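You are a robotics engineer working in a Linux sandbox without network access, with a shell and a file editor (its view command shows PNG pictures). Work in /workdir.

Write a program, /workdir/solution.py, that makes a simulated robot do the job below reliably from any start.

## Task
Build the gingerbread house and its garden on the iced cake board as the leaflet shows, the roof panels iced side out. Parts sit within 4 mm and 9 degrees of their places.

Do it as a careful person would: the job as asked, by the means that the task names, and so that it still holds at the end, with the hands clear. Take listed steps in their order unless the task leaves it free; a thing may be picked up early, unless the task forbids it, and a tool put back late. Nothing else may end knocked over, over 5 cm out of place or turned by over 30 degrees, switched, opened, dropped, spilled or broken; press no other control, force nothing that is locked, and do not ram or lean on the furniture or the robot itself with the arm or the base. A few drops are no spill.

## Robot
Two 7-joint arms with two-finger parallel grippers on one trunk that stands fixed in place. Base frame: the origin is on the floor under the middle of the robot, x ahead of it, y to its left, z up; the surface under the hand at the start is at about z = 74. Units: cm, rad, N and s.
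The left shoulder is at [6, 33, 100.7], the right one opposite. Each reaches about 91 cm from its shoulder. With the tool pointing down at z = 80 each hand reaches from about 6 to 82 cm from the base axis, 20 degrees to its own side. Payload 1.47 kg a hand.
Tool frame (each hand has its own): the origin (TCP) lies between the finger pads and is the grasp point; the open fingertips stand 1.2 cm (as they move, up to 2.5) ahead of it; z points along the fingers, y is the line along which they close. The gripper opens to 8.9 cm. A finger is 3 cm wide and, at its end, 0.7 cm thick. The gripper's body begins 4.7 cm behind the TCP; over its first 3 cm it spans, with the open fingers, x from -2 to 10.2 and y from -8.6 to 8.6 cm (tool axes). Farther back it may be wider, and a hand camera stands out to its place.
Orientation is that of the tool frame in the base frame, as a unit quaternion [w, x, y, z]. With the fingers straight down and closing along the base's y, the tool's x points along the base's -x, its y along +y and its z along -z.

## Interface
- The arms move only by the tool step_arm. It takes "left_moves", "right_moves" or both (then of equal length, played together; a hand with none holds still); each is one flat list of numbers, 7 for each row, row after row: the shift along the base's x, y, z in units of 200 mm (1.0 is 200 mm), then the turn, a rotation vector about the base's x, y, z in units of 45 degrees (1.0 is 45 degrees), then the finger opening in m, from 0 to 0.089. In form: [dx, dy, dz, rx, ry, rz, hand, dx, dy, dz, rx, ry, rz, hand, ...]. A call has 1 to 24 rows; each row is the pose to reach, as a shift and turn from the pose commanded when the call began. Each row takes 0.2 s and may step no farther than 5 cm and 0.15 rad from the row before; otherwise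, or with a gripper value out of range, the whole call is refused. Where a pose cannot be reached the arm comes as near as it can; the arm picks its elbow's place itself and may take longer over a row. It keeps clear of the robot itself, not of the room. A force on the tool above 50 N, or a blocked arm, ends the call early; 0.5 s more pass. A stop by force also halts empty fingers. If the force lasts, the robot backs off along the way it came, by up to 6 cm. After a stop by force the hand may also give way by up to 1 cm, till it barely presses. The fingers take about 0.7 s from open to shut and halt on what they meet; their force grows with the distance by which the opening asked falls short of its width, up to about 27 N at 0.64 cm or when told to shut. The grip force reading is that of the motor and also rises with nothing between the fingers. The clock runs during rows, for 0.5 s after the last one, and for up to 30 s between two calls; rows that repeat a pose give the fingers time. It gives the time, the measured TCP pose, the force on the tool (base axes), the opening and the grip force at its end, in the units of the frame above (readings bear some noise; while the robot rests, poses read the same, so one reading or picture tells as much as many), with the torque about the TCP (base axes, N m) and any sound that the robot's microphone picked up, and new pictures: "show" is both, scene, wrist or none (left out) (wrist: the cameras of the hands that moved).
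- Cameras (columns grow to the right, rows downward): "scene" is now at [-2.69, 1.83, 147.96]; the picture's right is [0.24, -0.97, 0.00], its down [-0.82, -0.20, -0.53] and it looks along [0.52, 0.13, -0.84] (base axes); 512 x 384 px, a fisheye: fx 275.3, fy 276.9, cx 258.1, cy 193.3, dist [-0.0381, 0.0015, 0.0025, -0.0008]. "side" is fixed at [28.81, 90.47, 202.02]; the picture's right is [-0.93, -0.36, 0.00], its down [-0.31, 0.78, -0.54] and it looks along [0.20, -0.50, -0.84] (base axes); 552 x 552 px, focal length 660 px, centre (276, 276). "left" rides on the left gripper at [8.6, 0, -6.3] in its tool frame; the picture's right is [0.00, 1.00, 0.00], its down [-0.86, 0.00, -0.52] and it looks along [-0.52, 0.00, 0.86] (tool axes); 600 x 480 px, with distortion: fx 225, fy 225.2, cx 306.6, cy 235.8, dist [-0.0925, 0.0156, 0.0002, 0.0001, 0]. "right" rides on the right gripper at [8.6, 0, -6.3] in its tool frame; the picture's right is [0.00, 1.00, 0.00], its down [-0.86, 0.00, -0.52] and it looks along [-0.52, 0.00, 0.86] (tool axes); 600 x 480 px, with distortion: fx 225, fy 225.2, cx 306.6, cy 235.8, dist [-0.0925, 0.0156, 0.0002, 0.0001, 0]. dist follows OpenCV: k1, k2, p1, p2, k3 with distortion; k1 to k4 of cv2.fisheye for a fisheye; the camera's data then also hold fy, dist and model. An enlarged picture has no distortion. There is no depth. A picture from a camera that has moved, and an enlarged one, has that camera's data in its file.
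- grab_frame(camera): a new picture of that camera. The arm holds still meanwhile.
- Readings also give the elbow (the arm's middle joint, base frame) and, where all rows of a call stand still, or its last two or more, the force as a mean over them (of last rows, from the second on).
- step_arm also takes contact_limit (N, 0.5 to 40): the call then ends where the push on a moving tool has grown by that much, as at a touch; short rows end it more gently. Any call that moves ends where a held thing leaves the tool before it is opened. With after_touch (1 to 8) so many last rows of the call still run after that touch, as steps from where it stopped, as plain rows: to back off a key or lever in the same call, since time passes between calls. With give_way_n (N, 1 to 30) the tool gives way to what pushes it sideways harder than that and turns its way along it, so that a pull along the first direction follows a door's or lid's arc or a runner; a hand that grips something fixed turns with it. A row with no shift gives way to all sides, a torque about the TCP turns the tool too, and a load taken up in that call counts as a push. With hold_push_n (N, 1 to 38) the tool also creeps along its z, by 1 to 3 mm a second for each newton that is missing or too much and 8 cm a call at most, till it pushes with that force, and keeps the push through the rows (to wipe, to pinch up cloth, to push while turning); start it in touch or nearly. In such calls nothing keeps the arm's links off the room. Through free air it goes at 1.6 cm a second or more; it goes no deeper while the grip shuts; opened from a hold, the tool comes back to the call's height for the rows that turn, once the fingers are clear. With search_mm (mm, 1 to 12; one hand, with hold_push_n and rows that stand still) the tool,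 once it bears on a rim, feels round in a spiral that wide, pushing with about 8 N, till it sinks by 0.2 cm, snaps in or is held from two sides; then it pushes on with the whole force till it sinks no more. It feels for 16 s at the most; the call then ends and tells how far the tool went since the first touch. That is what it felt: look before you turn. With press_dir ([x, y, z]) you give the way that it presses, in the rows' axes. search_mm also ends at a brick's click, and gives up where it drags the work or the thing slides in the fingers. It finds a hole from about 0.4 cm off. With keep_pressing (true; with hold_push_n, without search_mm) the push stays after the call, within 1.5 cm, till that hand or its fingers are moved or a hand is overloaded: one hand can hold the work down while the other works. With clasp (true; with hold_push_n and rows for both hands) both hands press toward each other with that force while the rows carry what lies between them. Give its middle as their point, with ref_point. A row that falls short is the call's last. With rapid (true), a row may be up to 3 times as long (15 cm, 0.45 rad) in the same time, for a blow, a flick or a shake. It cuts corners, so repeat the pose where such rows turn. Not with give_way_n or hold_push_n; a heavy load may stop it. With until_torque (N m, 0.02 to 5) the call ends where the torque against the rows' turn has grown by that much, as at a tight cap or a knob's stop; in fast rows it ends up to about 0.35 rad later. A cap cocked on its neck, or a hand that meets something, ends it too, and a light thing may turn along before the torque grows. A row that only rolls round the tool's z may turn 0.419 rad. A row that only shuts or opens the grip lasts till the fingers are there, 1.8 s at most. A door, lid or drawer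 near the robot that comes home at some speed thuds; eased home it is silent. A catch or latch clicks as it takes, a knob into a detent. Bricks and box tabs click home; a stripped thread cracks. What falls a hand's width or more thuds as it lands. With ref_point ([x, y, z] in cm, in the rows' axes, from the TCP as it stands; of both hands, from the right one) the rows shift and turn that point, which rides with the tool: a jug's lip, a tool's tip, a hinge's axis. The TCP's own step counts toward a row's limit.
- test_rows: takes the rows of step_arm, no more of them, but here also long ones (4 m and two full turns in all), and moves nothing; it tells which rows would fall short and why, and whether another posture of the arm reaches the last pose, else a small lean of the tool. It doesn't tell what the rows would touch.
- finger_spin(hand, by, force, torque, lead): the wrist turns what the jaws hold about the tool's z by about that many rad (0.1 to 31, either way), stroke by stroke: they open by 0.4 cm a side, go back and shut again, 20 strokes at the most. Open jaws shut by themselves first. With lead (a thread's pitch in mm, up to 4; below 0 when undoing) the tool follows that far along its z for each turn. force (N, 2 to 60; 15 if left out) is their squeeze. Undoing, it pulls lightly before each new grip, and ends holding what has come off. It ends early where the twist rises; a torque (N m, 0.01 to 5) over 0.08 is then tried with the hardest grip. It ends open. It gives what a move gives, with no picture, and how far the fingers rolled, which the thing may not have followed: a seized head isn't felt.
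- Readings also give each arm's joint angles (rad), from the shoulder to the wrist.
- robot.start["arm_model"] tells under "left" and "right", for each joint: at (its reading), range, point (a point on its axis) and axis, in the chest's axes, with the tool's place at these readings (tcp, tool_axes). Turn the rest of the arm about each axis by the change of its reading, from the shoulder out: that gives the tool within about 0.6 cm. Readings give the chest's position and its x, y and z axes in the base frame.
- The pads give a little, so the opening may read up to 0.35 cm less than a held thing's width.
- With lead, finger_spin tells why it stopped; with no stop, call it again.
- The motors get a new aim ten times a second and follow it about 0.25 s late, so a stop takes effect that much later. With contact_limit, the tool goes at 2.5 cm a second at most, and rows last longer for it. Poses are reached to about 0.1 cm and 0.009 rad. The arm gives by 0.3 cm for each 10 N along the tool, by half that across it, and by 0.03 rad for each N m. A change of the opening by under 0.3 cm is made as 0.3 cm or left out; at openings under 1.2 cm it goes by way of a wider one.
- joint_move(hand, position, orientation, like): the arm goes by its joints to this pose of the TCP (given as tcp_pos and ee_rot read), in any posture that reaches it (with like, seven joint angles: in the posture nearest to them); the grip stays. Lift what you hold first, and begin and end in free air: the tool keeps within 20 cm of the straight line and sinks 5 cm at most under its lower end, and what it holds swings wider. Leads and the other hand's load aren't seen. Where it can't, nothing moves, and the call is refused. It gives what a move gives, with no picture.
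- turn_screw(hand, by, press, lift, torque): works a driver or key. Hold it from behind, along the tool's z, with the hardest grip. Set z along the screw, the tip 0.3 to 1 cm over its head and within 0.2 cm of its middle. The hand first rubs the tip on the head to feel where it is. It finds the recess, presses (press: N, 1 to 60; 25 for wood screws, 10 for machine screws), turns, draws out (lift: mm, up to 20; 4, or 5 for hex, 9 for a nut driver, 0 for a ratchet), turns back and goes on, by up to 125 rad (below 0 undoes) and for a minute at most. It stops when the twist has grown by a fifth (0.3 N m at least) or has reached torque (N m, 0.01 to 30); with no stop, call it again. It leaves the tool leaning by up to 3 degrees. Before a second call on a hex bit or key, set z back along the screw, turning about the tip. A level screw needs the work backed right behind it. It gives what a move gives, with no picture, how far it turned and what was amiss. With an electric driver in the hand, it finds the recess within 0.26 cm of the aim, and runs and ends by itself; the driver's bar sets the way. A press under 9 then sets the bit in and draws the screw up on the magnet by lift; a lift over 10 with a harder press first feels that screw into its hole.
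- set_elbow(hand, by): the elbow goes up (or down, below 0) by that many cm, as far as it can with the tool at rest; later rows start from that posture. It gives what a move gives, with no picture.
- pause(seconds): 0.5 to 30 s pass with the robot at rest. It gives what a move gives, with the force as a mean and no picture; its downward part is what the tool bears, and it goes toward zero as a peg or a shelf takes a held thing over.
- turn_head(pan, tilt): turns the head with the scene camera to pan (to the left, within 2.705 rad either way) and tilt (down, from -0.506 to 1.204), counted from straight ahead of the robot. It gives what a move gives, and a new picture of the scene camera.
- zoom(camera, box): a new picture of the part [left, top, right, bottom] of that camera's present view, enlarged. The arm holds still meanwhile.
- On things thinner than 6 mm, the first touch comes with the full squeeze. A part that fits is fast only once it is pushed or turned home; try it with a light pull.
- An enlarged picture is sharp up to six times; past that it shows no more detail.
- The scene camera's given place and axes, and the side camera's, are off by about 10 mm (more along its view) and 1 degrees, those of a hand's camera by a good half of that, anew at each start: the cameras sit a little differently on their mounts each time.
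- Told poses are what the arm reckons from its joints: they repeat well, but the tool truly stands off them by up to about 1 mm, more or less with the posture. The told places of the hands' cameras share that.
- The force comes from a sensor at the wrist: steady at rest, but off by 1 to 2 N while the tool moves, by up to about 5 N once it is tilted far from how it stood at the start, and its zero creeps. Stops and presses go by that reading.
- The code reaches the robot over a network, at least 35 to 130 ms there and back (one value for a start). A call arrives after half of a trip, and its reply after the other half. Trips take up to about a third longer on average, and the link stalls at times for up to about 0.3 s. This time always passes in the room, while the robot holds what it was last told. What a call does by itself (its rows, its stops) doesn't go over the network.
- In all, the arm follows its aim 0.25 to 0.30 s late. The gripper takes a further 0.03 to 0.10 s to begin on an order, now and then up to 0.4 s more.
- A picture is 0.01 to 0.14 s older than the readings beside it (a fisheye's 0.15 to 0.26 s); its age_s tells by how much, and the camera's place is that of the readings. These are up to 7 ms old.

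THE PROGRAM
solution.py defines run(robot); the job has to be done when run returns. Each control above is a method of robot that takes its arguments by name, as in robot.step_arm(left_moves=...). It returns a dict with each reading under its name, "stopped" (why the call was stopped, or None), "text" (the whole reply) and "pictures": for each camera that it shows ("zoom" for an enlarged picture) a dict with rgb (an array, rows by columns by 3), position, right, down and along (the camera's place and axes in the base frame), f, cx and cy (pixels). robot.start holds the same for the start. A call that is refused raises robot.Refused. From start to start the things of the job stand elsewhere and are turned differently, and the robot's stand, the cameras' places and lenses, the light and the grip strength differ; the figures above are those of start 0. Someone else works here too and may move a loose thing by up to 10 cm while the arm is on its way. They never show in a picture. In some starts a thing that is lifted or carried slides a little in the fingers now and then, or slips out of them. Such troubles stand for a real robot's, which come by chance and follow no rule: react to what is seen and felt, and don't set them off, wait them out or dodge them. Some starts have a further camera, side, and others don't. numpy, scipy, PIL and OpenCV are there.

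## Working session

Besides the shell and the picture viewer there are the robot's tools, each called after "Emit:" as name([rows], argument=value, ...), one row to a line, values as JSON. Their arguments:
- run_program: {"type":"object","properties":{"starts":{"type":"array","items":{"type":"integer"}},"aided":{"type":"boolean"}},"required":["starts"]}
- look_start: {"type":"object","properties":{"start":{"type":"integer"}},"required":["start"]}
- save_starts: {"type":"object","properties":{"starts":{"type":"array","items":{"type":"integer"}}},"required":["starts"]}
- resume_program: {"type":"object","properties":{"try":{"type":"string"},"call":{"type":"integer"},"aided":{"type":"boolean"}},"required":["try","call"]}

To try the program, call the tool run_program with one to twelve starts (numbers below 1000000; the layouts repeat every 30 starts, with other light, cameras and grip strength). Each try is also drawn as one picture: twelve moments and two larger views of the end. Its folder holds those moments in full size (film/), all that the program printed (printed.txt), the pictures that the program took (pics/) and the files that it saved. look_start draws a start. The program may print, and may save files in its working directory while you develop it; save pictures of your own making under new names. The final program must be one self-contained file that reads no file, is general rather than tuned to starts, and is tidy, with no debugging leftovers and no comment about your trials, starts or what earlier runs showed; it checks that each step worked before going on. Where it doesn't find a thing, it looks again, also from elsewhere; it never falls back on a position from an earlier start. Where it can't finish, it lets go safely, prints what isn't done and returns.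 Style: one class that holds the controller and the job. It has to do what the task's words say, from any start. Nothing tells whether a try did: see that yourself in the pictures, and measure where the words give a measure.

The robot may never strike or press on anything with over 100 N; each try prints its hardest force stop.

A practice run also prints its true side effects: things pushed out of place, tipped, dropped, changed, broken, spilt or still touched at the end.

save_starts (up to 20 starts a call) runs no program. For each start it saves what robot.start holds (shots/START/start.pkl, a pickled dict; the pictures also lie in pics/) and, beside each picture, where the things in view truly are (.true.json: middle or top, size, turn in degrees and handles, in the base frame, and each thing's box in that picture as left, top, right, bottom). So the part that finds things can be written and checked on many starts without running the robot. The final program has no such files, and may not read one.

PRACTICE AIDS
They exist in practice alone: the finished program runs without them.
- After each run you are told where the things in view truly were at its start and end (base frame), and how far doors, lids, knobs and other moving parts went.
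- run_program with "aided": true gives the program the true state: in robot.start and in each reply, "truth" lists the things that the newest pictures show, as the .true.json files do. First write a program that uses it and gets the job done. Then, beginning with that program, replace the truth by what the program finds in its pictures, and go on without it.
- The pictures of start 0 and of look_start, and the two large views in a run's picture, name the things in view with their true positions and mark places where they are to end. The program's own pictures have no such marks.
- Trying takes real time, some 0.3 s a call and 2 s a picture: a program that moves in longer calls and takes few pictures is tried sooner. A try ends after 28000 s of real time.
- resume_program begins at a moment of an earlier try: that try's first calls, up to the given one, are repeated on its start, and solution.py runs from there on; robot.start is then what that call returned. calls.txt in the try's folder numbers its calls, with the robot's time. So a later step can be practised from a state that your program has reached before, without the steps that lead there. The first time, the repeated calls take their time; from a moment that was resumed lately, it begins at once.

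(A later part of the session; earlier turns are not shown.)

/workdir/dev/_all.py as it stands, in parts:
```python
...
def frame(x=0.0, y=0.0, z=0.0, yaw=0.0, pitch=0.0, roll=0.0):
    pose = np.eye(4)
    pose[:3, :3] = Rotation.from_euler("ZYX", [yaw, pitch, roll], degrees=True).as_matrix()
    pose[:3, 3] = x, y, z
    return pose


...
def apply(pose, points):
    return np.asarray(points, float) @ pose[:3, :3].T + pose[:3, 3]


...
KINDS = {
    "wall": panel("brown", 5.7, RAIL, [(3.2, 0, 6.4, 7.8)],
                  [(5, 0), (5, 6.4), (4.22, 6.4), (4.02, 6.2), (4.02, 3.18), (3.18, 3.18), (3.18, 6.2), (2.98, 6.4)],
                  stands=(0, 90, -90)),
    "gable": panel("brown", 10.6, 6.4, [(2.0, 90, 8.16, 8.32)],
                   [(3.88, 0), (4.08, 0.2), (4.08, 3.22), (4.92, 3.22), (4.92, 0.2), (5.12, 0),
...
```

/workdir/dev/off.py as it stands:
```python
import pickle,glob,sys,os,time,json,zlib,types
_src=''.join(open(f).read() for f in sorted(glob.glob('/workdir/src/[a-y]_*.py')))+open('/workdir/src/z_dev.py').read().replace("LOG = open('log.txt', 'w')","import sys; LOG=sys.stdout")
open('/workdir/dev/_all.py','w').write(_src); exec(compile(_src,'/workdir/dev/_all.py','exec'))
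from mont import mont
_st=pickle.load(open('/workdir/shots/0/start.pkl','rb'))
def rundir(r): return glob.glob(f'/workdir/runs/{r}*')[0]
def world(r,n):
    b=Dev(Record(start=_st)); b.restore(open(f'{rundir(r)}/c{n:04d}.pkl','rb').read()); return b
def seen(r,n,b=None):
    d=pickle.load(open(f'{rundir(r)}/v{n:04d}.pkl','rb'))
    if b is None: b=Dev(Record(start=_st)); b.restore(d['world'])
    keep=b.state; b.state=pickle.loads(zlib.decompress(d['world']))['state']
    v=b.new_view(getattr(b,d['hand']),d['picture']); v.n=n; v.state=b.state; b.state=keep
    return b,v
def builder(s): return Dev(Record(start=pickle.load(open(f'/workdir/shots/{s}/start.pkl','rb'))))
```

Emit:
run_program(starts=[66,72,75,76,77,78,79,80,81,82,83,84], aided=false)

```text
start 66: the program ran to its end; ended at 1473 s after 621 calls; force stops 0; side effects: none; picture: runs/054_start66/film.png
truly, at the start (base frame, cm): iced cake board middle [64.5, 1.3, 75.0], turned 176.0 degrees; gingerbread wall middle [62.6, 44.9, 78.2], turned -91.0 degrees; gingerbread gable middle [80.5, 38.2, 80.9], turned -91.0 degrees; gingerbread roof panel middle [68.5, 38.4, 79.2], turned -91.0 degrees; tree foot middle [72.3, -26.3, 77.5], turned -100.0 degrees; tree top middle [77.7, -27.3, 78.8], turned -100.0 degrees; gingerbread man middle [66.8, -25.4, 78.1], turned -100.0 degrees; gingerbread fence middle [61.5, -23.9, 76.6], turned -100.0 degrees; gingerbread wall middle [62.4, 32.1, 78.2], turned -91.0 degrees; gingerbread gable middle [86.0, 38.1, 80.9], turned -91.0 degrees; gingerbread roof panel middle [74.3, 38.3, 79.2], turned -91.0 degrees; tree foot middle [70.5, -36.2, 77.5], turned -100.0 degrees; tree top middle [76.0, -37.1, 78.8], turned -100.0 degrees; gingerbread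 man middle [65.1, -35.2, 78.1], turned -100.0 degrees; gingerbread fence middle [59.6, -34.8, 76.6], turned -100.0 degrees; candy stick middle [76.8, 27.8, 76.3], turned -1.0 degrees
truly, at the end (base frame, cm): iced cake board middle [63.7, 1.1, 75.0], turned 174.0 degrees; gingerbread wall middle [67.7, -3.9, 78.6], turned -96.0 degrees; gingerbread gable middle [62.8, -7.0, 81.3], turned -6.0 degrees; gingerbread roof panel middle [66.5, -3.5, 84.4], turned 84.0 degrees; tree foot middle [74.1, -4.5, 77.9], turned -96.0 degrees; tree top middle [74.1, -4.5, 79.2], turned 174.0 degrees; gingerbread man middle [71.0, 5.0, 78.5], turned -5.0 degrees; gingerbread fence middle [73.7, 9.4, 77.0], turned 175.0 degrees; gingerbread wall middle [58.8, -3.0, 78.6], turned -96.0 degrees; gingerbread gable middle [63.5, 0.2, 81.3], turned 175.0 degrees; gingerbread roof panel middle [60.0, -3.2, 84.4], turned -96.0 degrees; tree foot middle [52.2, -2.3, 77.9], turned -96.0 degrees; tree top middle [52.1, -2.4, 79.2], turned -6.0 degrees; gingerbread man middle [57.1, 6.2, 78.5], turned -6.0 degrees; gingerbread fence middle [55.3, 11.1, 77.0], turned -6.0 degrees; candy stick middle [63.2, -3.3, 87.8], turned -96.0 degrees
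The house and its garden are built.

start 72: the program ran to its end; ended at 1647 s after 686 calls; force stops 0; side effects: none; picture: runs/054_start72/film.png
truly, at the start (base frame, cm): iced cake board middle [53.0, 9.8, 75.0], turned 174.0 degrees; gingerbread wall middle [50.2, 52.6, 78.2], turned -109.0 degrees; gingerbread gable middle [65.0, 40.6, 80.9], turned -109.0 degrees; gingerbread roof panel middle [53.7, 44.5, 79.2], turned -109.0 degrees; tree foot middle [70.6, -18.6, 77.5], turned -85.0 degrees; tree top middle [76.1, -18.2, 78.8], turned -85.0 degrees; gingerbread man middle [65.1, -19.1, 78.1], turned -85.0 degrees; gingerbread fence middle [59.6, -19.0, 76.6], turned -85.0 degrees; gingerbread wall middle [45.9, 40.5, 78.2], turned -109.0 degrees; gingerbread gable middle [70.2, 38.7, 80.9], turned -109.0 degrees; gingerbread roof panel middle [59.2, 42.6, 79.2], turned -109.0 degrees; tree foot middle [71.4, -28.6, 77.5], turned -85.0 degrees; tree top middle [76.9, -28.1, 78.8], turned -85.0 degrees; gingerbread man middle [66.0, -29.0, 78.1], turned -85.0 degrees; gingerbread fence middle [60.5, -30.0, 76.6], turned -85.0 degrees; candy stick middle [58.3, 31.9, 76.3], turned -19.0 degrees
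truly, at the end (base frame, cm): iced cake board middle [52.3, 9.2, 75.0], turned 175.0 degrees; gingerbread wall middle [56.4, 4.3, 78.6], turned 85.0 degrees; gingerbread gable middle [51.6, 1.1, 81.3], turned 175.0 degrees; gingerbread roof panel middle [55.1, 4.3, 84.4], turned 85.0 degrees; tree foot middle [62.9, 3.8, 77.9], turned -95.0 degrees; tree top middle [62.9, 3.8, 79.2], turned 175.0 degrees; gingerbread man middle [59.8, 13.0, 78.5], turned -5.0 degrees; gingerbread fence middle [62.4, 17.6, 77.0], turned 175.0 degrees; gingerbread wall middle [47.5, 5.1, 78.6], turned -95.0 degrees; gingerbread gable middle [52.2, 8.2, 81.3], turned 175.0 degrees; gingerbread roof panel middle [48.7, 5.1, 84.4], turned -95.0 degrees; tree foot middle [41.0, 5.7, 77.9], turned -95.0 degrees; tree top middle [41.1, 5.7, 79.2], turned -5.0 degrees; gingerbread man middle [45.7, 14.4, 78.5], turned -5.0 degrees; gingerbread fence middle [44.1, 19.2, 77.0], turned -5.0 degrees; candy stick middle [51.9, 4.8, 87.8], turned -95.0 degrees
Setback: the fence did not go into its place.
Setback: the man did not go into its place.
The house and its garden are built.

start 75: the program ran to its end; ended at 1445 s after 598 calls; force stops 0; side effects: none; picture: runs/054_start75/film.png
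truly, at the start (base frame, cm): iced cake board middle [52.7, 9.8, 75.0], turned 18.0 degrees; gingerbread wall middle [45.6, 48.7, 78.2], turned -89.0 degrees; gingerbread gable middle [63.7, 42.7, 80.9], turned -89.0 degrees; gingerbread roof panel middle [51.7, 42.4, 79.2], turned -89.0 degrees; tree foot middle [74.0, -17.8, 77.5], turned -96.0 degrees; tree top middle [79.5, -18.4, 78.8], turned -96.0 degrees; gingerbread man middle [68.5, -17.2, 78.1], turned -96.0 degrees; gingerbread fence middle [63.1, -16.1, 76.6], turned -96.0 degrees; gingerbread wall middle [45.9, 35.9, 78.2], turned -89.0 degrees; gingerbread gable middle [69.2, 42.8, 80.9], turned -89.0 degrees; gingerbread roof panel middle [57.5, 42.5, 79.2], turned -89.0 degrees; tree foot middle [72.9, -27.7, 77.5], turned -96.0 degrees; tree top middle [78.4, -28.3, 78.8], turned -96.0 degrees; gingerbread man middle [67.4, -27.1, 78.1], turned -96.0 degrees; gingerbread fence middle [61.9, -27.0, 76.6], turned -96.0 degrees; candy stick middle [60.5, 32.2, 76.3], turned 1.0 degrees
truly, at the end (base frame, cm): iced cake board middle [52.4, 9.7, 75.0], turned 21.0 degrees; gingerbread wall middle [46.6, 12.3, 78.6], turned -69.0 degrees; gingerbread gable middle [49.6, 17.3, 81.3], turned -159.0 degrees; gingerbread roof panel middle [47.9, 12.7, 84.4], turned -69.0 degrees; tree foot middle [40.4, 10.0, 77.9], turned -69.0 degrees; tree top middle [40.5, 9.9, 79.2], turned 23.0 degrees; gingerbread man middle [47.5, 3.1, 78.5], turned 21.0 degrees; gingerbread fence middle [47.0, -2.1, 77.0], turned 20.0 degrees; gingerbread wall middle [55.1, 15.4, 78.6], turned -69.0 degrees; gingerbread gable middle [52.2, 10.5, 81.3], turned -159.0 degrees; gingerbread roof panel middle [54.0, 15.0,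 84.4], turned 111.0 degrees; tree foot middle [61.1, 17.8, 77.9], turned 111.0 degrees; tree top middle [61.0, 17.9, 79.2], turned 20.0 degrees; gingerbread man middle [60.6, 7.9, 78.5], turned 21.0 degrees; gingerbread fence middle [64.2, 4.2, 77.0], turned 21.0 degrees; candy stick middle [50.9, 13.9, 87.8], turned -69.0 degrees
Setback: the red gumdrop did not come between the fingers.
The house and its garden are built.

start 76: the program ran to its end; ended at 1543 s after 632 calls; force stops 0; side effects: none; picture: runs/054_start76/film.png
truly, at the start (base frame, cm): iced cake board middle [62.4, 6.8, 75.0], turned -95.0 degrees; gingerbread wall middle [45.1, 43.4, 78.2], turned -84.0 degrees; gingerbread gable middle [63.7, 39.0, 80.9], turned -84.0 degrees; gingerbread roof panel middle [51.7, 37.7, 79.2], turned -84.0 degrees; tree foot middle [71.0, -21.0, 77.5], turned -90.0 degrees; tree top middle [76.5, -21.0, 78.8], turned -90.0 degrees; gingerbread man middle [65.5, -21.0, 78.1], turned -90.0 degrees; gingerbread fence middle [60.0, -20.5, 76.6], turned -90.0 degrees; gingerbread wall middle [46.5, 30.7, 78.2], turned -84.0 degrees; gingerbread gable middle [69.1, 39.6, 80.9], turned -84.0 degrees; gingerbread roof panel middle [57.5, 38.3, 79.2], turned -84.0 degrees; tree foot middle [71.0, -31.0, 77.5], turned -90.0 degrees; tree top middle [76.5, -31.0, 78.8], turned -90.0 degrees; gingerbread man middle [65.5, -31.0, 78.1], turned -90.0 degrees; gingerbread fence middle [60.0, -31.5, 76.6], turned -90.0 degrees; candy stick middle [61.3, 28.3, 76.3], turned 6.0 degrees
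truly, at the end (base frame, cm): iced cake board middle [61.6, 7.2, 75.0], turned -93.0 degrees; gingerbread wall middle [66.2, 11.5, 78.6], turned -3.0 degrees; gingerbread gable middle [69.6, 6.9, 81.3], turned -93.0 degrees; gingerbread roof panel middle [66.1, 10.3, 84.4], turned 177.0 degrees; tree foot middle [66.6, 17.9, 77.9], turned -3.0 degrees; tree top middle [66.6, 18.0, 79.2], turned -93.0 degrees; gingerbread man middle [57.5, 14.5, 78.5], turned -93.0 degrees; gingerbread fence middle [52.9, 16.9, 77.0], turned 87.0 degrees; gingerbread wall middle [65.7, 2.5, 78.6], turned 177.0 degrees; gingerbread gable middle [62.4, 7.2, 81.3], turned -93.0 degrees; gingerbread roof panel middle [65.8, 3.8, 84.4], turned -3.0 degrees; tree foot middle [65.5, -3.9, 77.9], turned -3.0 degrees; tree top middle [65.5, -3.9, 79.2], turned -93.0 degrees; gingerbread man middle [56.6, 0.5, 78.5], turned -93.0 degrees; gingerbread fence middle [52.0, -1.4, 77.0], turned -93.0 degrees; candy stick middle [66.1, 7.0, 87.8], turned -3.0 degrees
Setback: no way to take the yellow gumdrop.
Setback: the red gumdrop did not come between the fingers.
The house and its garden are built.

start 77: the program ran to its end; ended at 1529 s after 619 calls; force stops 0; side effects: none; picture: runs/054_start77/film.png
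truly, at the start (base frame, cm): iced cake board middle [61.5, 8.5, 75.0], turned -93.0 degrees; gingerbread wall middle [47.2, 53.1, 78.2], turned -106.0 degrees; gingerbread gable middle [62.9, 42.1, 80.9], turned -106.0 degrees; gingerbread roof panel middle [51.3, 45.3, 79.2], turned -106.0 degrees; tree foot middle [65.2, -19.9, 77.5], turned -81.0 degrees; tree top middle [70.6, -19.0, 78.8], turned -81.0 degrees; gingerbread man middle [59.8, -20.7, 78.1], turned -81.0 degrees; gingerbread fence middle [54.2, -21.0, 76.6], turned -81.0 degrees; gingerbread wall middle [43.8, 40.8, 78.2], turned -106.0 degrees; gingerbread gable middle [68.2, 40.6, 80.9], turned -106.0 degrees; gingerbread roof panel middle [56.9, 43.8, 79.2], turned -106.0 degrees; tree foot middle [66.7, -29.7, 77.5], turned -81.0 degrees; tree top middle [72.1, -28.9, 78.8], turned -81.0 degrees; gingerbread man middle [61.3, -30.6, 78.1], turned -81.0 degrees; gingerbread fence middle [55.9, -31.9, 76.6], turned -81.0 degrees; candy stick middle [56.7, 33.0, 76.3], turned -16.0 degrees
truly, at the end (base frame, cm): iced cake board middle [60.9, 8.8, 75.0], turned -91.0 degrees; gingerbread wall middle [65.5, 13.2, 78.6], turned 179.0 degrees; gingerbread gable middle [69.0, 8.7, 81.3], turned -91.0 degrees; gingerbread roof panel middle [65.4, 12.0, 84.4], turned 179.0 degrees; tree foot middle [65.6, 19.8, 77.9], turned -1.0 degrees; tree top middle [65.5, 19.7, 79.2], turned -91.0 degrees; gingerbread man middle [56.5, 16.0, 78.5], turned -91.0 degrees; gingerbread fence middle [51.9, 18.2, 77.0], turned -91.0 degrees; gingerbread wall middle [65.3, 4.2, 78.6], turned 179.0 degrees; gingerbread gable middle [61.8, 8.8, 81.3], turned 89.0 degrees; gingerbread roof panel middle [65.3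, 5.5, 84.4], turned -1.0 degrees; tree foot middle [65.1, -2.2, 77.9], turned -1.0 degrees; tree top middle [65.2, -2.2, 79.2], turned -92.0 degrees; gingerbread man middle [56.2, 2.0, 78.5], turned -91.0 degrees; gingerbread fence middle [51.5, -0.1, 77.0], turned -92.0 degrees; candy stick middle [65.4, 8.8, 87.8], turned -1.0 degrees
Setback: the fence did not go into its place.
The house and its garden are built.

start 78: the program ran to its end; ended at 1731 s after 697 calls; force stops 0; side effects: none; picture: runs/054_start78/film.png
truly, at the start (base frame, cm): iced cake board middle [67.3, 9.6, 75.0], turned -15.0 degrees; gingerbread wall middle [52.0, 47.2, 78.2], turned -89.0 degrees; gingerbread gable middle [70.1, 41.1, 80.9], turned -89.0 degrees; gingerbread roof panel middle [58.1, 40.9, 79.2], turned -89.0 degrees; tree foot middle [72.3, -15.0, 77.5], turned -88.0 degrees; tree top middle [77.8, -14.8, 78.8], turned -88.0 degrees; gingerbread man middle [66.8, -15.1, 78.1], turned -88.0 degrees; gingerbread fence middle [61.3, -14.8, 76.6], turned -88.0 degrees; gingerbread wall middle [52.2, 34.4, 78.2], turned -89.0 degrees; gingerbread gable middle [75.6, 41.2, 80.9], turned -89.0 degrees; gingerbread roof panel middle [63.9, 41.0, 79.2], turned -89.0 degrees; tree foot middle [72.6, -25.0, 77.5], turned -88.0 degrees; tree top middle [78.1, -24.8, 78.8], turned -88.0 degrees; gingerbread man middle [67.1, -25.1, 78.1], turned -88.0 degrees; gingerbread fence middle [61.6, -25.8, 76.6], turned -88.0 degrees; candy stick middle [66.8, 30.6, 76.3], turned 1.0 degrees
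truly, at the end (base frame, cm): iced cake board middle [66.7, 9.3, 75.0], turned -15.0 degrees; gingerbread wall middle [63.4, 14.7, 78.6], turned 75.0 degrees; gingerbread gable middle [68.7, 17.1, 81.3], turned -15.0 degrees; gingerbread roof panel middle [64.6, 14.4, 84.4], turned -105.0 degrees; tree foot middle [57.1, 16.4, 77.9], turned -105.0 degrees; tree top middle [57.1, 16.3, 79.2], turned -15.0 degrees; gingerbread man middle [58.7, 6.6, 78.5], turned -15.0 degrees; gingerbread fence middle [55.4, 2.7, 77.0], turned -14.0 degrees; gingerbread wall middle [72.1, 12.5, 78.6], turned 75.0 degrees; gingerbread gable middle [66.8, 10.1, 81.3], turned 165.0 degrees; gingerbread roof panel middle [70.9, 12.7, 84.4], turned 75.0 degrees; tree foot middle [78.5, 10.8, 77.9], turned -104.0 degrees; tree top middle [78.5, 10.8, 79.2], turned 165.0 degrees; gingerbread man middle [72.4, 3.1, 78.5], turned 165.0 degrees; gingerbread fence middle [73.2, -1.9, 77.0], turned -15.0 degrees; candy stick middle [67.8, 13.6, 87.8], turned 75.0 degrees
Setback: the wall has slipped out of the fingers.
Setback: the man did not go into its place.
The house and its garden are built.

start 79: the program ran to its end; ended at 1519 s after 641 calls; force stops 0; side effects: none; picture: runs/054_start79/film.png
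truly, at the start (base frame, cm): iced cake board middle [47.5, 14.8, 75.0], turned -19.0 degrees; gingerbread wall middle [49.2, 52.4, 78.2], turned -90.0 degrees; gingerbread gable middle [67.3, 46.1, 80.9], turned -90.0 degrees; gingerbread roof panel middle [55.3, 46.1, 79.2], turned -90.0 degrees; tree foot middle [71.5, -11.6, 77.5], turned -88.0 degrees; tree top middle [77.0, -11.4, 78.8], turned -88.0 degrees; gingerbread man middle [66.0, -11.8, 78.1], turned -88.0 degrees; gingerbread fence middle [60.5, -11.5, 76.6], turned -88.0 degrees; gingerbread wall middle [49.3, 39.6, 78.2], turned -90.0 degrees; gingerbread gable middle [72.8, 46.2, 80.9], turned -90.0 degrees; gingerbread roof panel middle [61.1, 46.1, 79.2], turned -90.0 degrees; tree foot middle [71.9, -21.6, 77.5], turned -88.0 degrees; tree top middle [77.3, -21.4, 78.8], turned -88.0 degrees; gingerbread man middle [66.4, -21.8, 78.1], turned -88.0 degrees; gingerbread fence middle [60.9, -22.5, 76.6], turned -88.0 degrees; candy stick middle [63.9, 35.7, 76.3], turned 0.0 degrees
truly, at the end (base frame, cm): iced cake board middle [47.5, 14.8, 75.0], turned -19.0 degrees; gingerbread wall middle [44.6, 20.5, 78.6], turned 71.0 degrees; gingerbread gable middle [50.0, 22.5, 81.3], turned -19.0 degrees; gingerbread roof panel middle [45.8, 20.2, 84.4], turned -108.0 degrees; tree foot middle [38.4, 22.5, 77.9], turned -108.0 degrees; tree top middle [38.3, 22.5, 79.2], turned -19.0 degrees; gingerbread man middle [39.3, 12.7, 78.5], turned -19.0 degrees; gingerbread fence middle [35.7, 9.0, 77.0], turned -19.0 degrees; gingerbread wall middle [53.1, 17.6, 78.6], turned 72.0 degrees; gingerbread gable middle [47.7, 15.6, 81.3], turned 161.0 degrees; gingerbread roof panel middle [51.9,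 18.0, 84.4], turned 72.0 degrees; tree foot middle [59.3, 15.5, 77.9], turned -109.0 degrees; tree top middle [59.4, 15.4, 79.2], turned 161.0 degrees; gingerbread man middle [52.6, 8.3, 78.5], turned -19.0 degrees; gingerbread fence middle [53.3, 3.1, 77.0], turned 161.0 degrees; candy stick middle [48.8, 19.0, 87.8], turned 72.0 degrees
Setback: the yellow gumdrop has slipped out of the fingers.
The house and its garden are built.

start 80: the program ran to its end; ended at 1687 s after 677 calls; force stops 0; side effects: none; picture: runs/054_start80/film.png
truly, at the start (base frame, cm): iced cake board middle [54.8, 16.0, 75.0], turned -170.0 degrees; gingerbread wall middle [40.8, 50.2, 78.2], turned -66.0 degrees; gingerbread gable middle [59.8, 51.7, 80.9], turned -66.0 degrees; gingerbread roof panel middle [48.9, 46.8, 79.2], turned -66.0 degrees; tree foot middle [67.4, -13.8, 77.5], turned -93.0 degrees; tree top middle [72.9, -14.1, 78.8], turned -93.0 degrees; gingerbread man middle [61.9, -13.5, 78.1], turned -93.0 degrees; gingerbread fence middle [56.4, -12.8, 76.6], turned -93.0 degrees; gingerbread wall middle [46.0, 38.5, 78.2], turned -66.0 degrees; gingerbread gable middle [64.9, 53.9, 80.9], turned -66.0 degrees; gingerbread roof panel middle [54.2, 49.2, 79.2], turned -66.0 degrees; tree foot middle [66.9, -23.8, 77.5], turned -93.0 degrees; tree top middle [72.4, -24.1, 78.8], turned -93.0 degrees; gingerbread man middle [61.4, -23.5, 78.1], turned -93.0 degrees; gingerbread fence middle [55.9, -23.8, 76.6], turned -93.0 degrees; candy stick middle [60.9, 40.8, 76.3], turned 24.0 degrees
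truly, at the end (base frame, cm): iced cake board middle [54.4, 15.7, 75.0], turned -172.0 degrees; gingerbread wall middle [59.4, 11.9, 78.6], turned -82.0 degrees; gingerbread gable middle [55.5, 7.7, 81.3], turned 8.0 degrees; gingerbread roof panel middle [58.2, 11.9, 84.4], turned 98.0 degrees; tree foot middle [66.0, 12.7, 77.9], turned -82.0 degrees; tree top middle [66.1, 12.7, 79.2], turned -172.0 degrees; gingerbread man middle [60.7, 21.1, 78.5], turned 8.0 degrees; gingerbread fence middle [62.4, 26.0, 77.0], turned -172.0 degrees; gingerbread wall middle [50.5, 10.7, 78.6], turned -82.0 degrees; gingerbread gable middle [54.4, 14.9, 81.3], turned -172.0 degrees; gingerbread roof panel middle [51.7, 10.7, 84.4], turned -82.0 degrees; tree foot middle [44.1, 9.8, 77.9], turned -82.0 degrees; tree top middle [44.0, 9.7, 79.2], turned 8.0 degrees; gingerbread man middle [46.9, 19.2, 78.5], turned 7.0 degrees; gingerbread fence middle [44.0, 23.6, 77.0], turned 8.0 degrees; candy stick middle [55.0, 11.3, 87.8], turned -82.0 degrees
Setback: the orange gumdrop has slipped out of the fingers.
The house and its garden are built.

start 81: the program ran to its end; ended at 2235 s after 912 calls; force stops 0; side effects: none; picture: runs/054_start81/film.png
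truly, at the start (base frame, cm): iced cake board middle [65.3, 20.7, 75.0], turned 1.0 degrees; gingerbread wall middle [57.0, 65.7, 78.2], turned -111.0 degrees; gingerbread gable middle [71.5, 53.3, 80.9], turned -111.0 degrees; gingerbread roof panel middle [60.3, 57.6, 79.2], turned -111.0 degrees; tree foot middle [64.4, -5.4, 77.5], turned -89.0 degrees; tree top middle [69.9, -5.3, 78.8], turned -89.0 degrees; gingerbread man middle [58.9, -5.6, 78.1], turned -89.0 degrees; gingerbread fence middle [53.4, -5.2, 76.6], turned -89.0 degrees; gingerbread wall middle [52.4, 53.8, 78.2], turned -111.0 degrees; gingerbread gable middle [76.6, 51.3, 80.9], turned -111.0 degrees; gingerbread roof panel middle [65.7, 55.5, 79.2], turned -111.0 degrees; tree foot middle [64.6, -15.4, 77.5], turned -89.0 degrees; tree top middle [70.1, -15.3, 78.8], turned -89.0 degrees; gingerbread man middle [59.1, -15.6, 78.1], turned -89.0 degrees; gingerbread fence middle [53.6, -16.2, 76.6], turned -89.0 degrees; candy stick middle [64.5, 44.8, 76.3], turned -21.0 degrees
truly, at the end (base frame, cm): iced cake board middle [64.5, 19.8, 75.0], turned -1.0 degrees; gingerbread wall middle [60.0, 24.3, 78.6], turned 89.0 degrees; gingerbread gable middle [64.6, 27.8, 81.3], turned 179.0 degrees; gingerbread roof panel middle [61.3, 24.2, 84.4], turned -91.0 degrees; tree foot middle [53.5, 24.3, 77.9], turned -91.0 degrees; tree top middle [53.5, 24.3, 79.2], turned 180.0 degrees; gingerbread man middle [57.4, 15.4, 78.5], turned -1.0 degrees; gingerbread fence middle [55.1, 10.7, 77.0], turned -1.0 degrees; gingerbread wall middle [69.1, 24.1, 78.6], turned 89.0 degrees; gingerbread gable middle [64.5, 20.7, 81.3], turned 179.0 degrees; gingerbread roof panel middle [67.8, 24.2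, 84.4], turned 89.0 degrees; tree foot middle [75.5, 24.0, 77.9], turned -91.0 degrees; tree top middle [75.4, 24.0, 79.2], turned -1.0 degrees; gingerbread man middle [71.5, 15.1, 78.5], turned 179.0 degrees; gingerbread fence middle [73.5, 10.4, 77.0], turned -1.0 degrees; candy stick middle [64.6, 24.1, 87.8], turned -91.0 degrees
Setback: the red gumdrop did not come between the fingers.
Setback: no way to bring the man to its place.
Setback: no way to bring the man to its place.
Setback: no way to bring the man to its place.
The house and its garden are built.

start 82: the program ran to its end; ended at 1558 s after 651 calls; force stops 0; side effects: none; picture: runs/054_start82/film.png
truly, at the start (base frame, cm): iced cake board middle [66.6, 6.5, 75.0], turned -92.0 degrees; gingerbread wall middle [51.7, 46.0, 78.2], turned -91.0 degrees; gingerbread gable middle [69.5, 39.2, 80.9], turned -91.0 degrees; gingerbread roof panel middle [57.5, 39.5, 79.2], turned -91.0 degrees; tree foot middle [70.5, -20.3, 77.5], turned -92.0 degrees; tree top middle [76.0, -20.6, 78.8], turned -92.0 degrees; gingerbread man middle [65.0, -20.1, 78.1], turned -92.0 degrees; gingerbread fence middle [59.5, -19.4, 76.6], turned -92.0 degrees; gingerbread wall middle [51.4, 33.2, 78.2], turned -91.0 degrees; gingerbread gable middle [75.0, 39.1, 80.9], turned -91.0 degrees; gingerbread roof panel middle [63.3, 39.4, 79.2], turned -91.0 degrees; tree foot middle [70.1, -30.3, 77.5], turned -92.0 degrees; tree top middle [75.6, -30.6, 78.8], turned -92.0 degrees; gingerbread man middle [64.6, -30.1, 78.1], turned -92.0 degrees; gingerbread fence middle [59.1, -30.4, 76.6], turned -92.0 degrees; candy stick middle [65.8, 28.9, 76.3], turned -1.0 degrees
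truly, at the end (base frame, cm): iced cake board middle [66.3, 6.7, 75.0], turned -91.0 degrees; gingerbread wall middle [70.9, 11.1, 78.6], turned 179.0 degrees; gingerbread gable middle [74.4, 6.6, 81.3], turned -91.0 degrees; gingerbread roof panel middle [70.8, 9.9, 84.4], turned 180.0 degrees; tree foot middle [70.9, 17.5, 77.9], turned -1.0 degrees; tree top middle [70.9, 17.5, 79.2], turned -91.0 degrees; gingerbread man middle [61.9, 13.8, 78.5], turned -90.0 degrees; gingerbread fence middle [57.2, 16.0, 77.0], turned -91.0 degrees; gingerbread wall middle [70.8, 2.1, 78.6], turned 179.0 degrees; gingerbread gable middle [67.3, 6.6, 81.3], turned -90.0 degrees; gingerbread roof panel middle [70.9, 3.4, 84.4], turned 0.0 degrees; tree foot middle [70.6, -4.4, 77.9], turned -1.0 degrees; tree top middle [70.6, -4.4, 79.2], turned -91.0 degrees; gingerbread man middle [61.7, -0.3, 78.5], turned -91.0 degrees; gingerbread fence middle [57.0, -2.4, 77.0], turned -91.0 degrees; candy stick middle [70.8, 6.6, 87.8], turned 0.0 degrees
The house and its garden are built.

start 83: the program ran to its end; ended at 1681 s after 683 calls; force stops 0; side effects: none; picture: runs/054_start83/film.png
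truly, at the start (base frame, cm): iced cake board middle [47.2, 3.2, 75.0], turned 179.0 degrees; gingerbread wall middle [53.8, 38.2, 78.2], turned -80.0 degrees; gingerbread gable middle [72.6, 35.0, 80.9], turned -80.0 degrees; gingerbread roof panel middle [60.8, 32.9, 79.2], turned -80.0 degrees; tree foot middle [74.1, -21.7, 77.5], turned -87.0 degrees; tree top middle [79.6, -21.5, 78.8], turned -87.0 degrees; gingerbread man middle [68.6, -22.0, 78.1], turned -87.0 degrees; gingerbread fence middle [63.1, -21.7, 76.6], turned -87.0 degrees; gingerbread wall middle [56.0, 25.6, 78.2], turned -80.0 degrees; gingerbread gable middle [78.0, 35.9, 80.9], turned -80.0 degrees; gingerbread roof panel middle [66.5, 33.9, 79.2], turned -80.0 degrees; tree foot middle [74.5, -31.7, 77.5], turned -87.0 degrees; tree top middle [80.0, -31.5, 78.8], turned -87.0 degrees; gingerbread man middle [69.0, -32.0, 78.1], turned -87.0 degrees; gingerbread fence middle [63.5, -32.7, 76.6], turned -87.0 degrees; candy stick middle [71.0, 24.1, 76.3], turned 10.0 degrees
truly, at the end (base frame, cm): iced cake board middle [47.1, 3.1, 75.0], turned 179.0 degrees; gingerbread wall middle [51.5, -1.5, 78.6], turned -91.0 degrees; gingerbread gable middle [46.8, -5.0, 81.3], turned -1.0 degrees; gingerbread roof panel middle [50.2, -1.3, 84.4], turned 89.0 degrees; tree foot middle [58.0, -1.7, 77.9], turned -91.0 degrees; tree top middle [57.9, -1.6, 79.2], turned 179.0 degrees; gingerbread man middle [54.2, 7.4, 78.5], turned -2.0 degrees; gingerbread fence middle [56.5, 12.0, 77.0], turned -2.0 degrees; gingerbread wall middle [42.5, -1.2, 78.6], turned -91.0 degrees; gingerbread gable middle [47.0, 2.2, 81.3], turned 179.0 degrees; gingerbread roof panel middle [43.7, -1.4,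 84.4], turned -91.0 degrees; tree foot middle [36.0, -1.1, 77.9], turned -91.0 degrees; tree top middle [35.9, -1.1, 79.2], turned -2.0 degrees; gingerbread man middle [40.2, 7.7, 78.5], turned -2.0 degrees; gingerbread fence middle [38.1, 12.5, 77.0], turned -1.0 degrees; candy stick middle [46.9, -1.4, 87.8], turned -91.0 degrees
Setback: the tree foot did not go into its place.
Setback: the man did not go into its place.
The house and its garden are built.

start 84: the program ran to its end; ended at 1887 s after 742 calls; force stops 0; side effects: none; picture: runs/054_start84/film.png
truly, at the start (base frame, cm): iced cake board middle [50.9, 11.4, 75.0], turned 79.0 degrees; gingerbread wall middle [57.8, 51.6, 78.2], turned -91.0 degrees; gingerbread gable middle [75.7, 45.0, 80.9], turned -91.0 degrees; gingerbread roof panel middle [63.7, 45.1, 79.2], turned -91.0 degrees; tree foot middle [67.4, -19.3, 77.5], turned -87.0 degrees; tree top middle [72.9, -19.1, 78.8], turned -87.0 degrees; gingerbread man middle [61.9, -19.6, 78.1], turned -87.0 degrees; gingerbread fence middle [56.4, -19.4, 76.6], turned -87.0 degrees; gingerbread wall middle [57.7, 38.8, 78.2], turned -91.0 degrees; gingerbread gable middle [81.2, 44.9, 80.9], turned -91.0 degrees; gingerbread roof panel middle [69.5, 45.1, 79.2], turned -91.0 degrees; tree foot middle [67.9, -29.3, 77.5], turned -87.0 degrees; tree top middle [73.4, -29.1, 78.8], turned -87.0 degrees; gingerbread man middle [62.4, -29.6, 78.1], turned -87.0 degrees; gingerbread fence middle [56.9, -30.3, 76.6], turned -87.0 degrees; candy stick middle [72.1, 34.6, 76.3], turned -1.0 degrees
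truly, at the end (base frame, cm): iced cake board middle [50.5, 11.2, 75.0], turned 78.0 degrees; gingerbread wall middle [45.1, 7.7, 78.6], turned 168.0 degrees; gingerbread gable middle [42.6, 12.8, 81.3], turned 78.0 degrees; gingerbread roof panel middle [45.4, 8.9, 84.4], turned -12.0 degrees; tree foot middle [43.9, 1.4, 77.9], turned -12.0 degrees; tree top middle [43.9, 1.5, 79.2], turned -102.0 degrees; gingerbread man middle [53.4, 3.5, 78.5], turned -102.0 degrees; gingerbread fence middle [57.7, 0.3, 77.0], turned -102.0 degrees; gingerbread wall middle [47.0, 16.5, 78.5], turned -12.0 degrees; gingerbread gable middle [49.5, 11.3, 81.3], turned 78.0 degrees; gingerbread roof panel middle [46.8, 15.2, 84.4], turned 168.0 degrees; tree foot middle [48.4, 22.9, 77.9], turned 168.0 degrees; tree top middle [48.4, 22.9, 79.2], turned -102.0 degrees; gingerbread man middle [56.4, 17.2, 78.5], turned -102.0 degrees; gingerbread fence middle [61.5, 18.3, 77.0], turned -102.0 degrees; candy stick middle [46.2, 12.0, 87.8], turned -12.0 degrees
Setback: the wall did not go into its place.
Setback: the wall has slipped out of the fingers.
Setback: the tree foot did not go into its place.
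Setback: no way to take the orange gumdrop.
The house and its garden are built.
```

```bash
cd /workdir; cmp solution.py dev/final_v4.py && echo same; ls runs/054_start84 runs/054_start84/film; cat dev/fin.py | head -40; python - <<'E'
from PIL import Image
print(Image.open('runs/054_start84/film.png').size)
E
```

```text
same
runs/054_start84:
calls.txt
film
film.png
pics
printed.txt
solution.py

runs/054_start84/film:
00_0s.png
01_81s.png
02_121s.png
03_205s.png
04_295s.png
05_466s.png
06_646s.png
07_946s.png
08_1109s.png
09_1371s.png
10_1608s.png
11_1887s.png
"""fin.py RUNID: front review view of each run of a batch"""
from off import *
import re
ims=[]
for d in sorted(glob.glob(f'/workdir/runs/{sys.argv[1]}_*')):
    r=d.split('/')[-1]; L=open(d+'/log.txt').read(); m=re.findall(r'fit man v\[(\d+, [\d, ]+)\]',L)
    if not m: continue
    vs=[seen(r,int(n)) for n in m[0 if len(sys.argv)>2 else -1].split(',')]
    b,v=min(vs,key=lambda e: unit(inv(e[0].eye(e[1])@e[0].board.local)[:3,3])[1])
    px=project(v,apply(b.eye(v)@b.board.local,grid((-13,13),(-10,9),(1,9)))); c=px.mean(0); s=np.ptp(px,axis=0).max()*1.0
    k=330/s; im=cv2.warpAffine(v.rgb[:,:,::-1].copy(),np.array([[-k,0,165+k*c[0]],[0,-k,140+k*c[1]]]),(330,280),flags=cv2.INTER_CUBIC)
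    cv2.putText(im,r[4:],(5,18),0,0.6,(0,0,255),2); ims.append(im)
mont(ims,5)
(1280, 1000)
```

View /workdir/runs/054_start84/film.png

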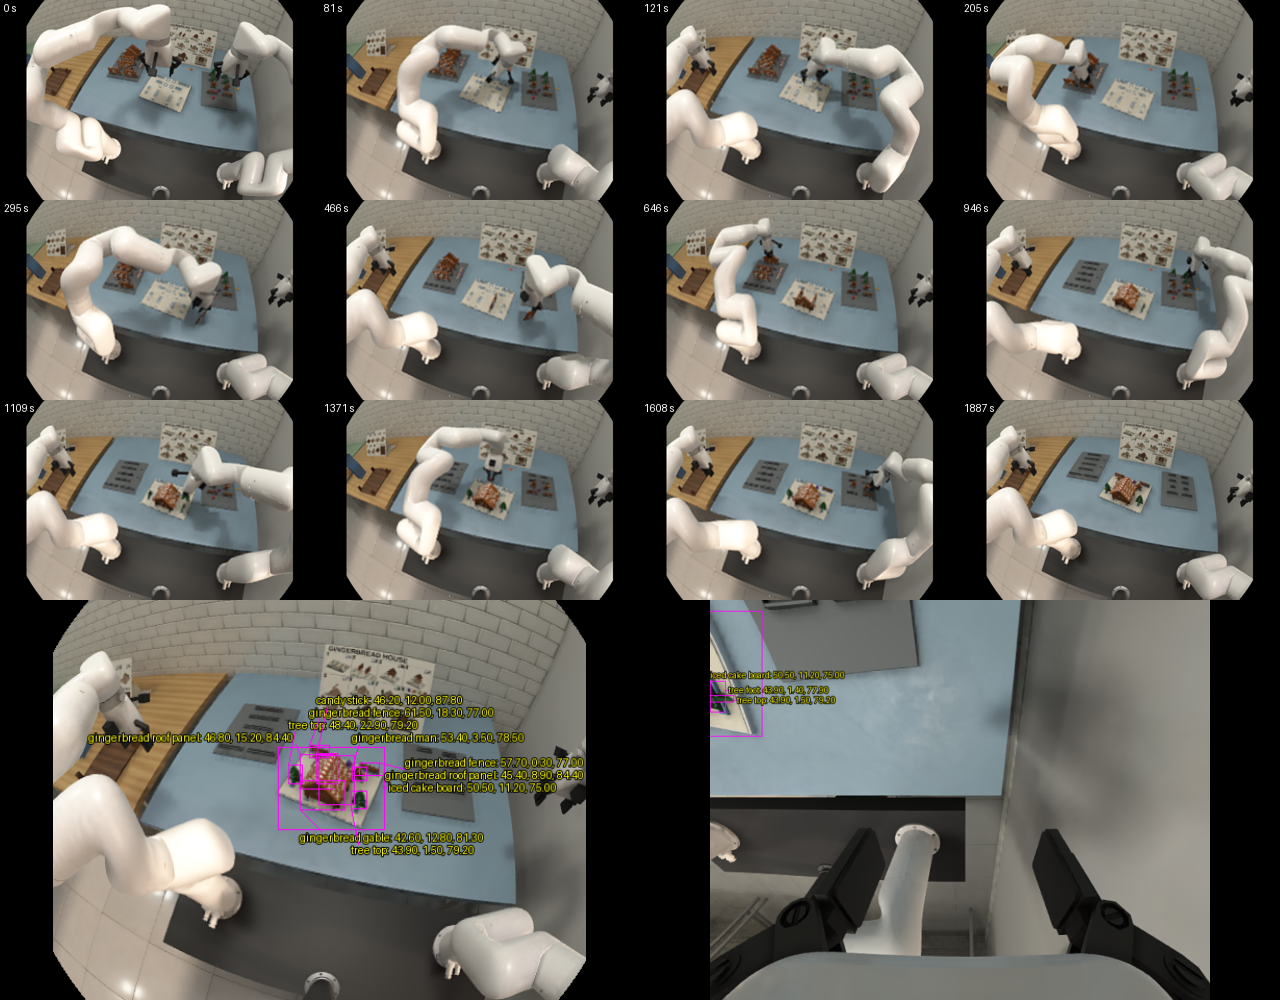

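```bash
cd /workdir; cat > /tmp/chk.py <<'E'
import glob,cv2,numpy as np
ims=[]
for s in range(75,85):
    fs=sorted([f for f in glob.glob(f'runs/054_start{s}/pics/*.png')+glob.glob(f'runs/054_start{s}/pics/*.jpg') if 'scene' not in f and 'side' not in f],key=lambda f:int(f.split('/')[-1].split('_')[0]))[-10:]
    best=None
    for f in fs:
        im=cv2.imread(f); h=cv2.cvtColor(im,cv2.COLOR_BGR2HSV)
        pu=(h[...,0]>125)&(h[...,0]<150)&(h[...,1]>110)&(h[...,2]>50); ye=(h[...,0]>20)&(h[...,0]<33)&(h[...,1]>170)&(h[...,2]>90)
        sc=min(pu.sum(),ye.sum())
        if best is None or sc>best[0]: best=(sc,im,pu,f)
    sc,im,pu,f=best; c=np.median(np.argwhere(pu),axis=0)[::-1] if sc else np.array([300,240])
    k=400/(max(sc,30)**.5*17); im=cv2.warpAffine(im,np.array([[k,0,200-k*c[0]],[0,k,200-k*c[1]]]),(400,400),flags=cv2.INTER_CUBIC)
    cv2.putText(im,f'{s} {f.split("/")[-1]} of {fs[-1].split("/")[-1][:3]}',(5,18),0,0.6,(0,0,255),2); ims.append(im)
cv2.imwrite('/tmp/end10.png',np.vstack([np.hstack(ims[:5]),np.hstack(ims[5:])]))
E
timeout 40 python /tmp/chk.py
timeout 40 python - <<'E'
import numpy as np, solution as S
T={75:[(52.4,9.7,21),(46.6,12.3),(49.6,17.3),(47.9,12.7),(40.4,10),(40.5,9.9),(47.5,3.1),(47,-2.1),(55.1,15.4),(52.2,10.5),(54,15),(61.1,17.8),(61,17.9),(60.6,7.9),(64.2,4.2),(50.9,13.9)],
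76:[(61.6,7.2,-93),(66.2,11.5),(69.6,6.9),(66.1,10.3),(66.6,17.9),(66.6,18),(57.5,14.5),(52.9,16.9),(65.7,2.5),(62.4,7.2),(65.8,3.8),(65.5,-3.9),(65.5,-3.9),(56.6,.5),(52,-1.4),(66.1,7)],
77:[(60.9,8.8,-91),(65.5,13.2),(69,8.7),(65.4,12),(65.6,19.8),(65.5,19.7),(56.5,16),(51.9,18.2),(65.3,4.2),(61.8,8.8),(65.3,5.5),(65.1,-2.2),(65.2,-2.2),(56.2,2),(51.5,-.1),(65.4,8.8)],
78:[(66.7,9.3,-15),(63.4,14.7),(68.7,17.1),(64.6,14.4),(57.1,16.4),(57.1,16.3),(58.7,6.6),(55.4,2.7),(72.1,12.5),(66.8,10.1),(70.9,12.7),(78.5,10.8),(78.5,10.8),(72.4,3.1),(73.2,-1.9),(67.8,13.6)],
79:[(47.5,14.8,-19),(44.6,20.5),(50,22.5),(45.8,20.2),(38.4,22.5),(38.3,22.5),(39.3,12.7),(35.7,9),(53.1,17.6),(47.7,15.6),(51.9,18),(59.3,15.5),(59.4,15.4),(52.6,8.3),(53.3,3.1),(48.8,19)],
80:[(54.4,15.7,-172),(59.4,11.9),(55.5,7.7),(58.2,11.9),(66,12.7),(66.1,12.7),(60.7,21.1),(62.4,26),(50.5,10.7),(54.4,14.9),(51.7,10.7),(44.1,9.8),(44,9.7),(46.9,19.2),(44,23.6),(55,11.3)],
81:[(64.5,19.8,-1),(60,24.3),(64.6,27.8),(61.3,24.2),(53.5,24.3),(53.5,24.3),(57.4,15.4),(55.1,10.7),(69.1,24.1),(64.5,20.7),(67.8,24.2),(75.5,24),(75.4,24),(71.5,15.1),(73.5,10.4),(64.6,24.1)],
82:[(66.3,6.7,-91),(70.9,11.1),(74.4,6.6),(70.8,9.9),(70.9,17.5),(70.9,17.5),(61.9,13.8),(57.2,16),(70.8,2.1),(67.3,6.6),(70.9,3.4),(70.6,-4.4),(70.6,-4.4),(61.7,-.3),(57,-2.4),(70.8,6.6)],
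83:[(47.1,3.1,179),(51.5,-1.5),(46.8,-5),(50.2,-1.3),(58,-1.7),(57.9,-1.6),(54.2,7.4),(56.5,12),(42.5,-1.2),(47,2.2),(43.7,-1.4),(36,-1.1),(35.9,-1.1),(40.2,7.7),(38.1,12.5),(46.9,-1.4)],
84:[(50.5,11.2,78),(45.1,7.7),(42.6,12.8),(45.4,8.9),(43.9,1.4),(43.9,1.5),(53.4,3.5),(57.7,.3),(47,16.5),(49.5,11.3),(46.8,15.2),(48.4,22.9),(48.4,22.9),(56.4,17.2),(61.5,18.3),(46.2,12)]}
N='wall gable roof_panel tree_foot tree_top man fence'.split()*2+['candy_stick']
L=[v for v in vars(S).values() if isinstance(v,list) and v and isinstance(v[0],tuple) and v[0][0]=='wall'][0]
P={}
for e in L:
    v=S.KINDS[e[0]].bodies[-1 if e[0]=='candy stick' else 0][0].verts; P.setdefault(e[0],[]).append(S.apply(e[3],(v.min(0)+v.max(0))/2)[:2])
for s,r in T.items():
    B=S.inv(S.frame(r[0][0],r[0][1],0,r[0][2])); d=[min(np.linalg.norm(S.apply(B,(*p,0))[:2]-q) for q in P[n.replace('_',' ')]) for n,p in zip(N,r[1:])]
    print(s,'max mm',round(10*max(d),1),N[int(np.argmax(d))])
E
```

```text
Traceback (most recent call last):
  File "<stdin>", line 13, in <module>
ValueError: The truth value of an array with more than one element is ambiguous. Use a.any() or a.all()
```

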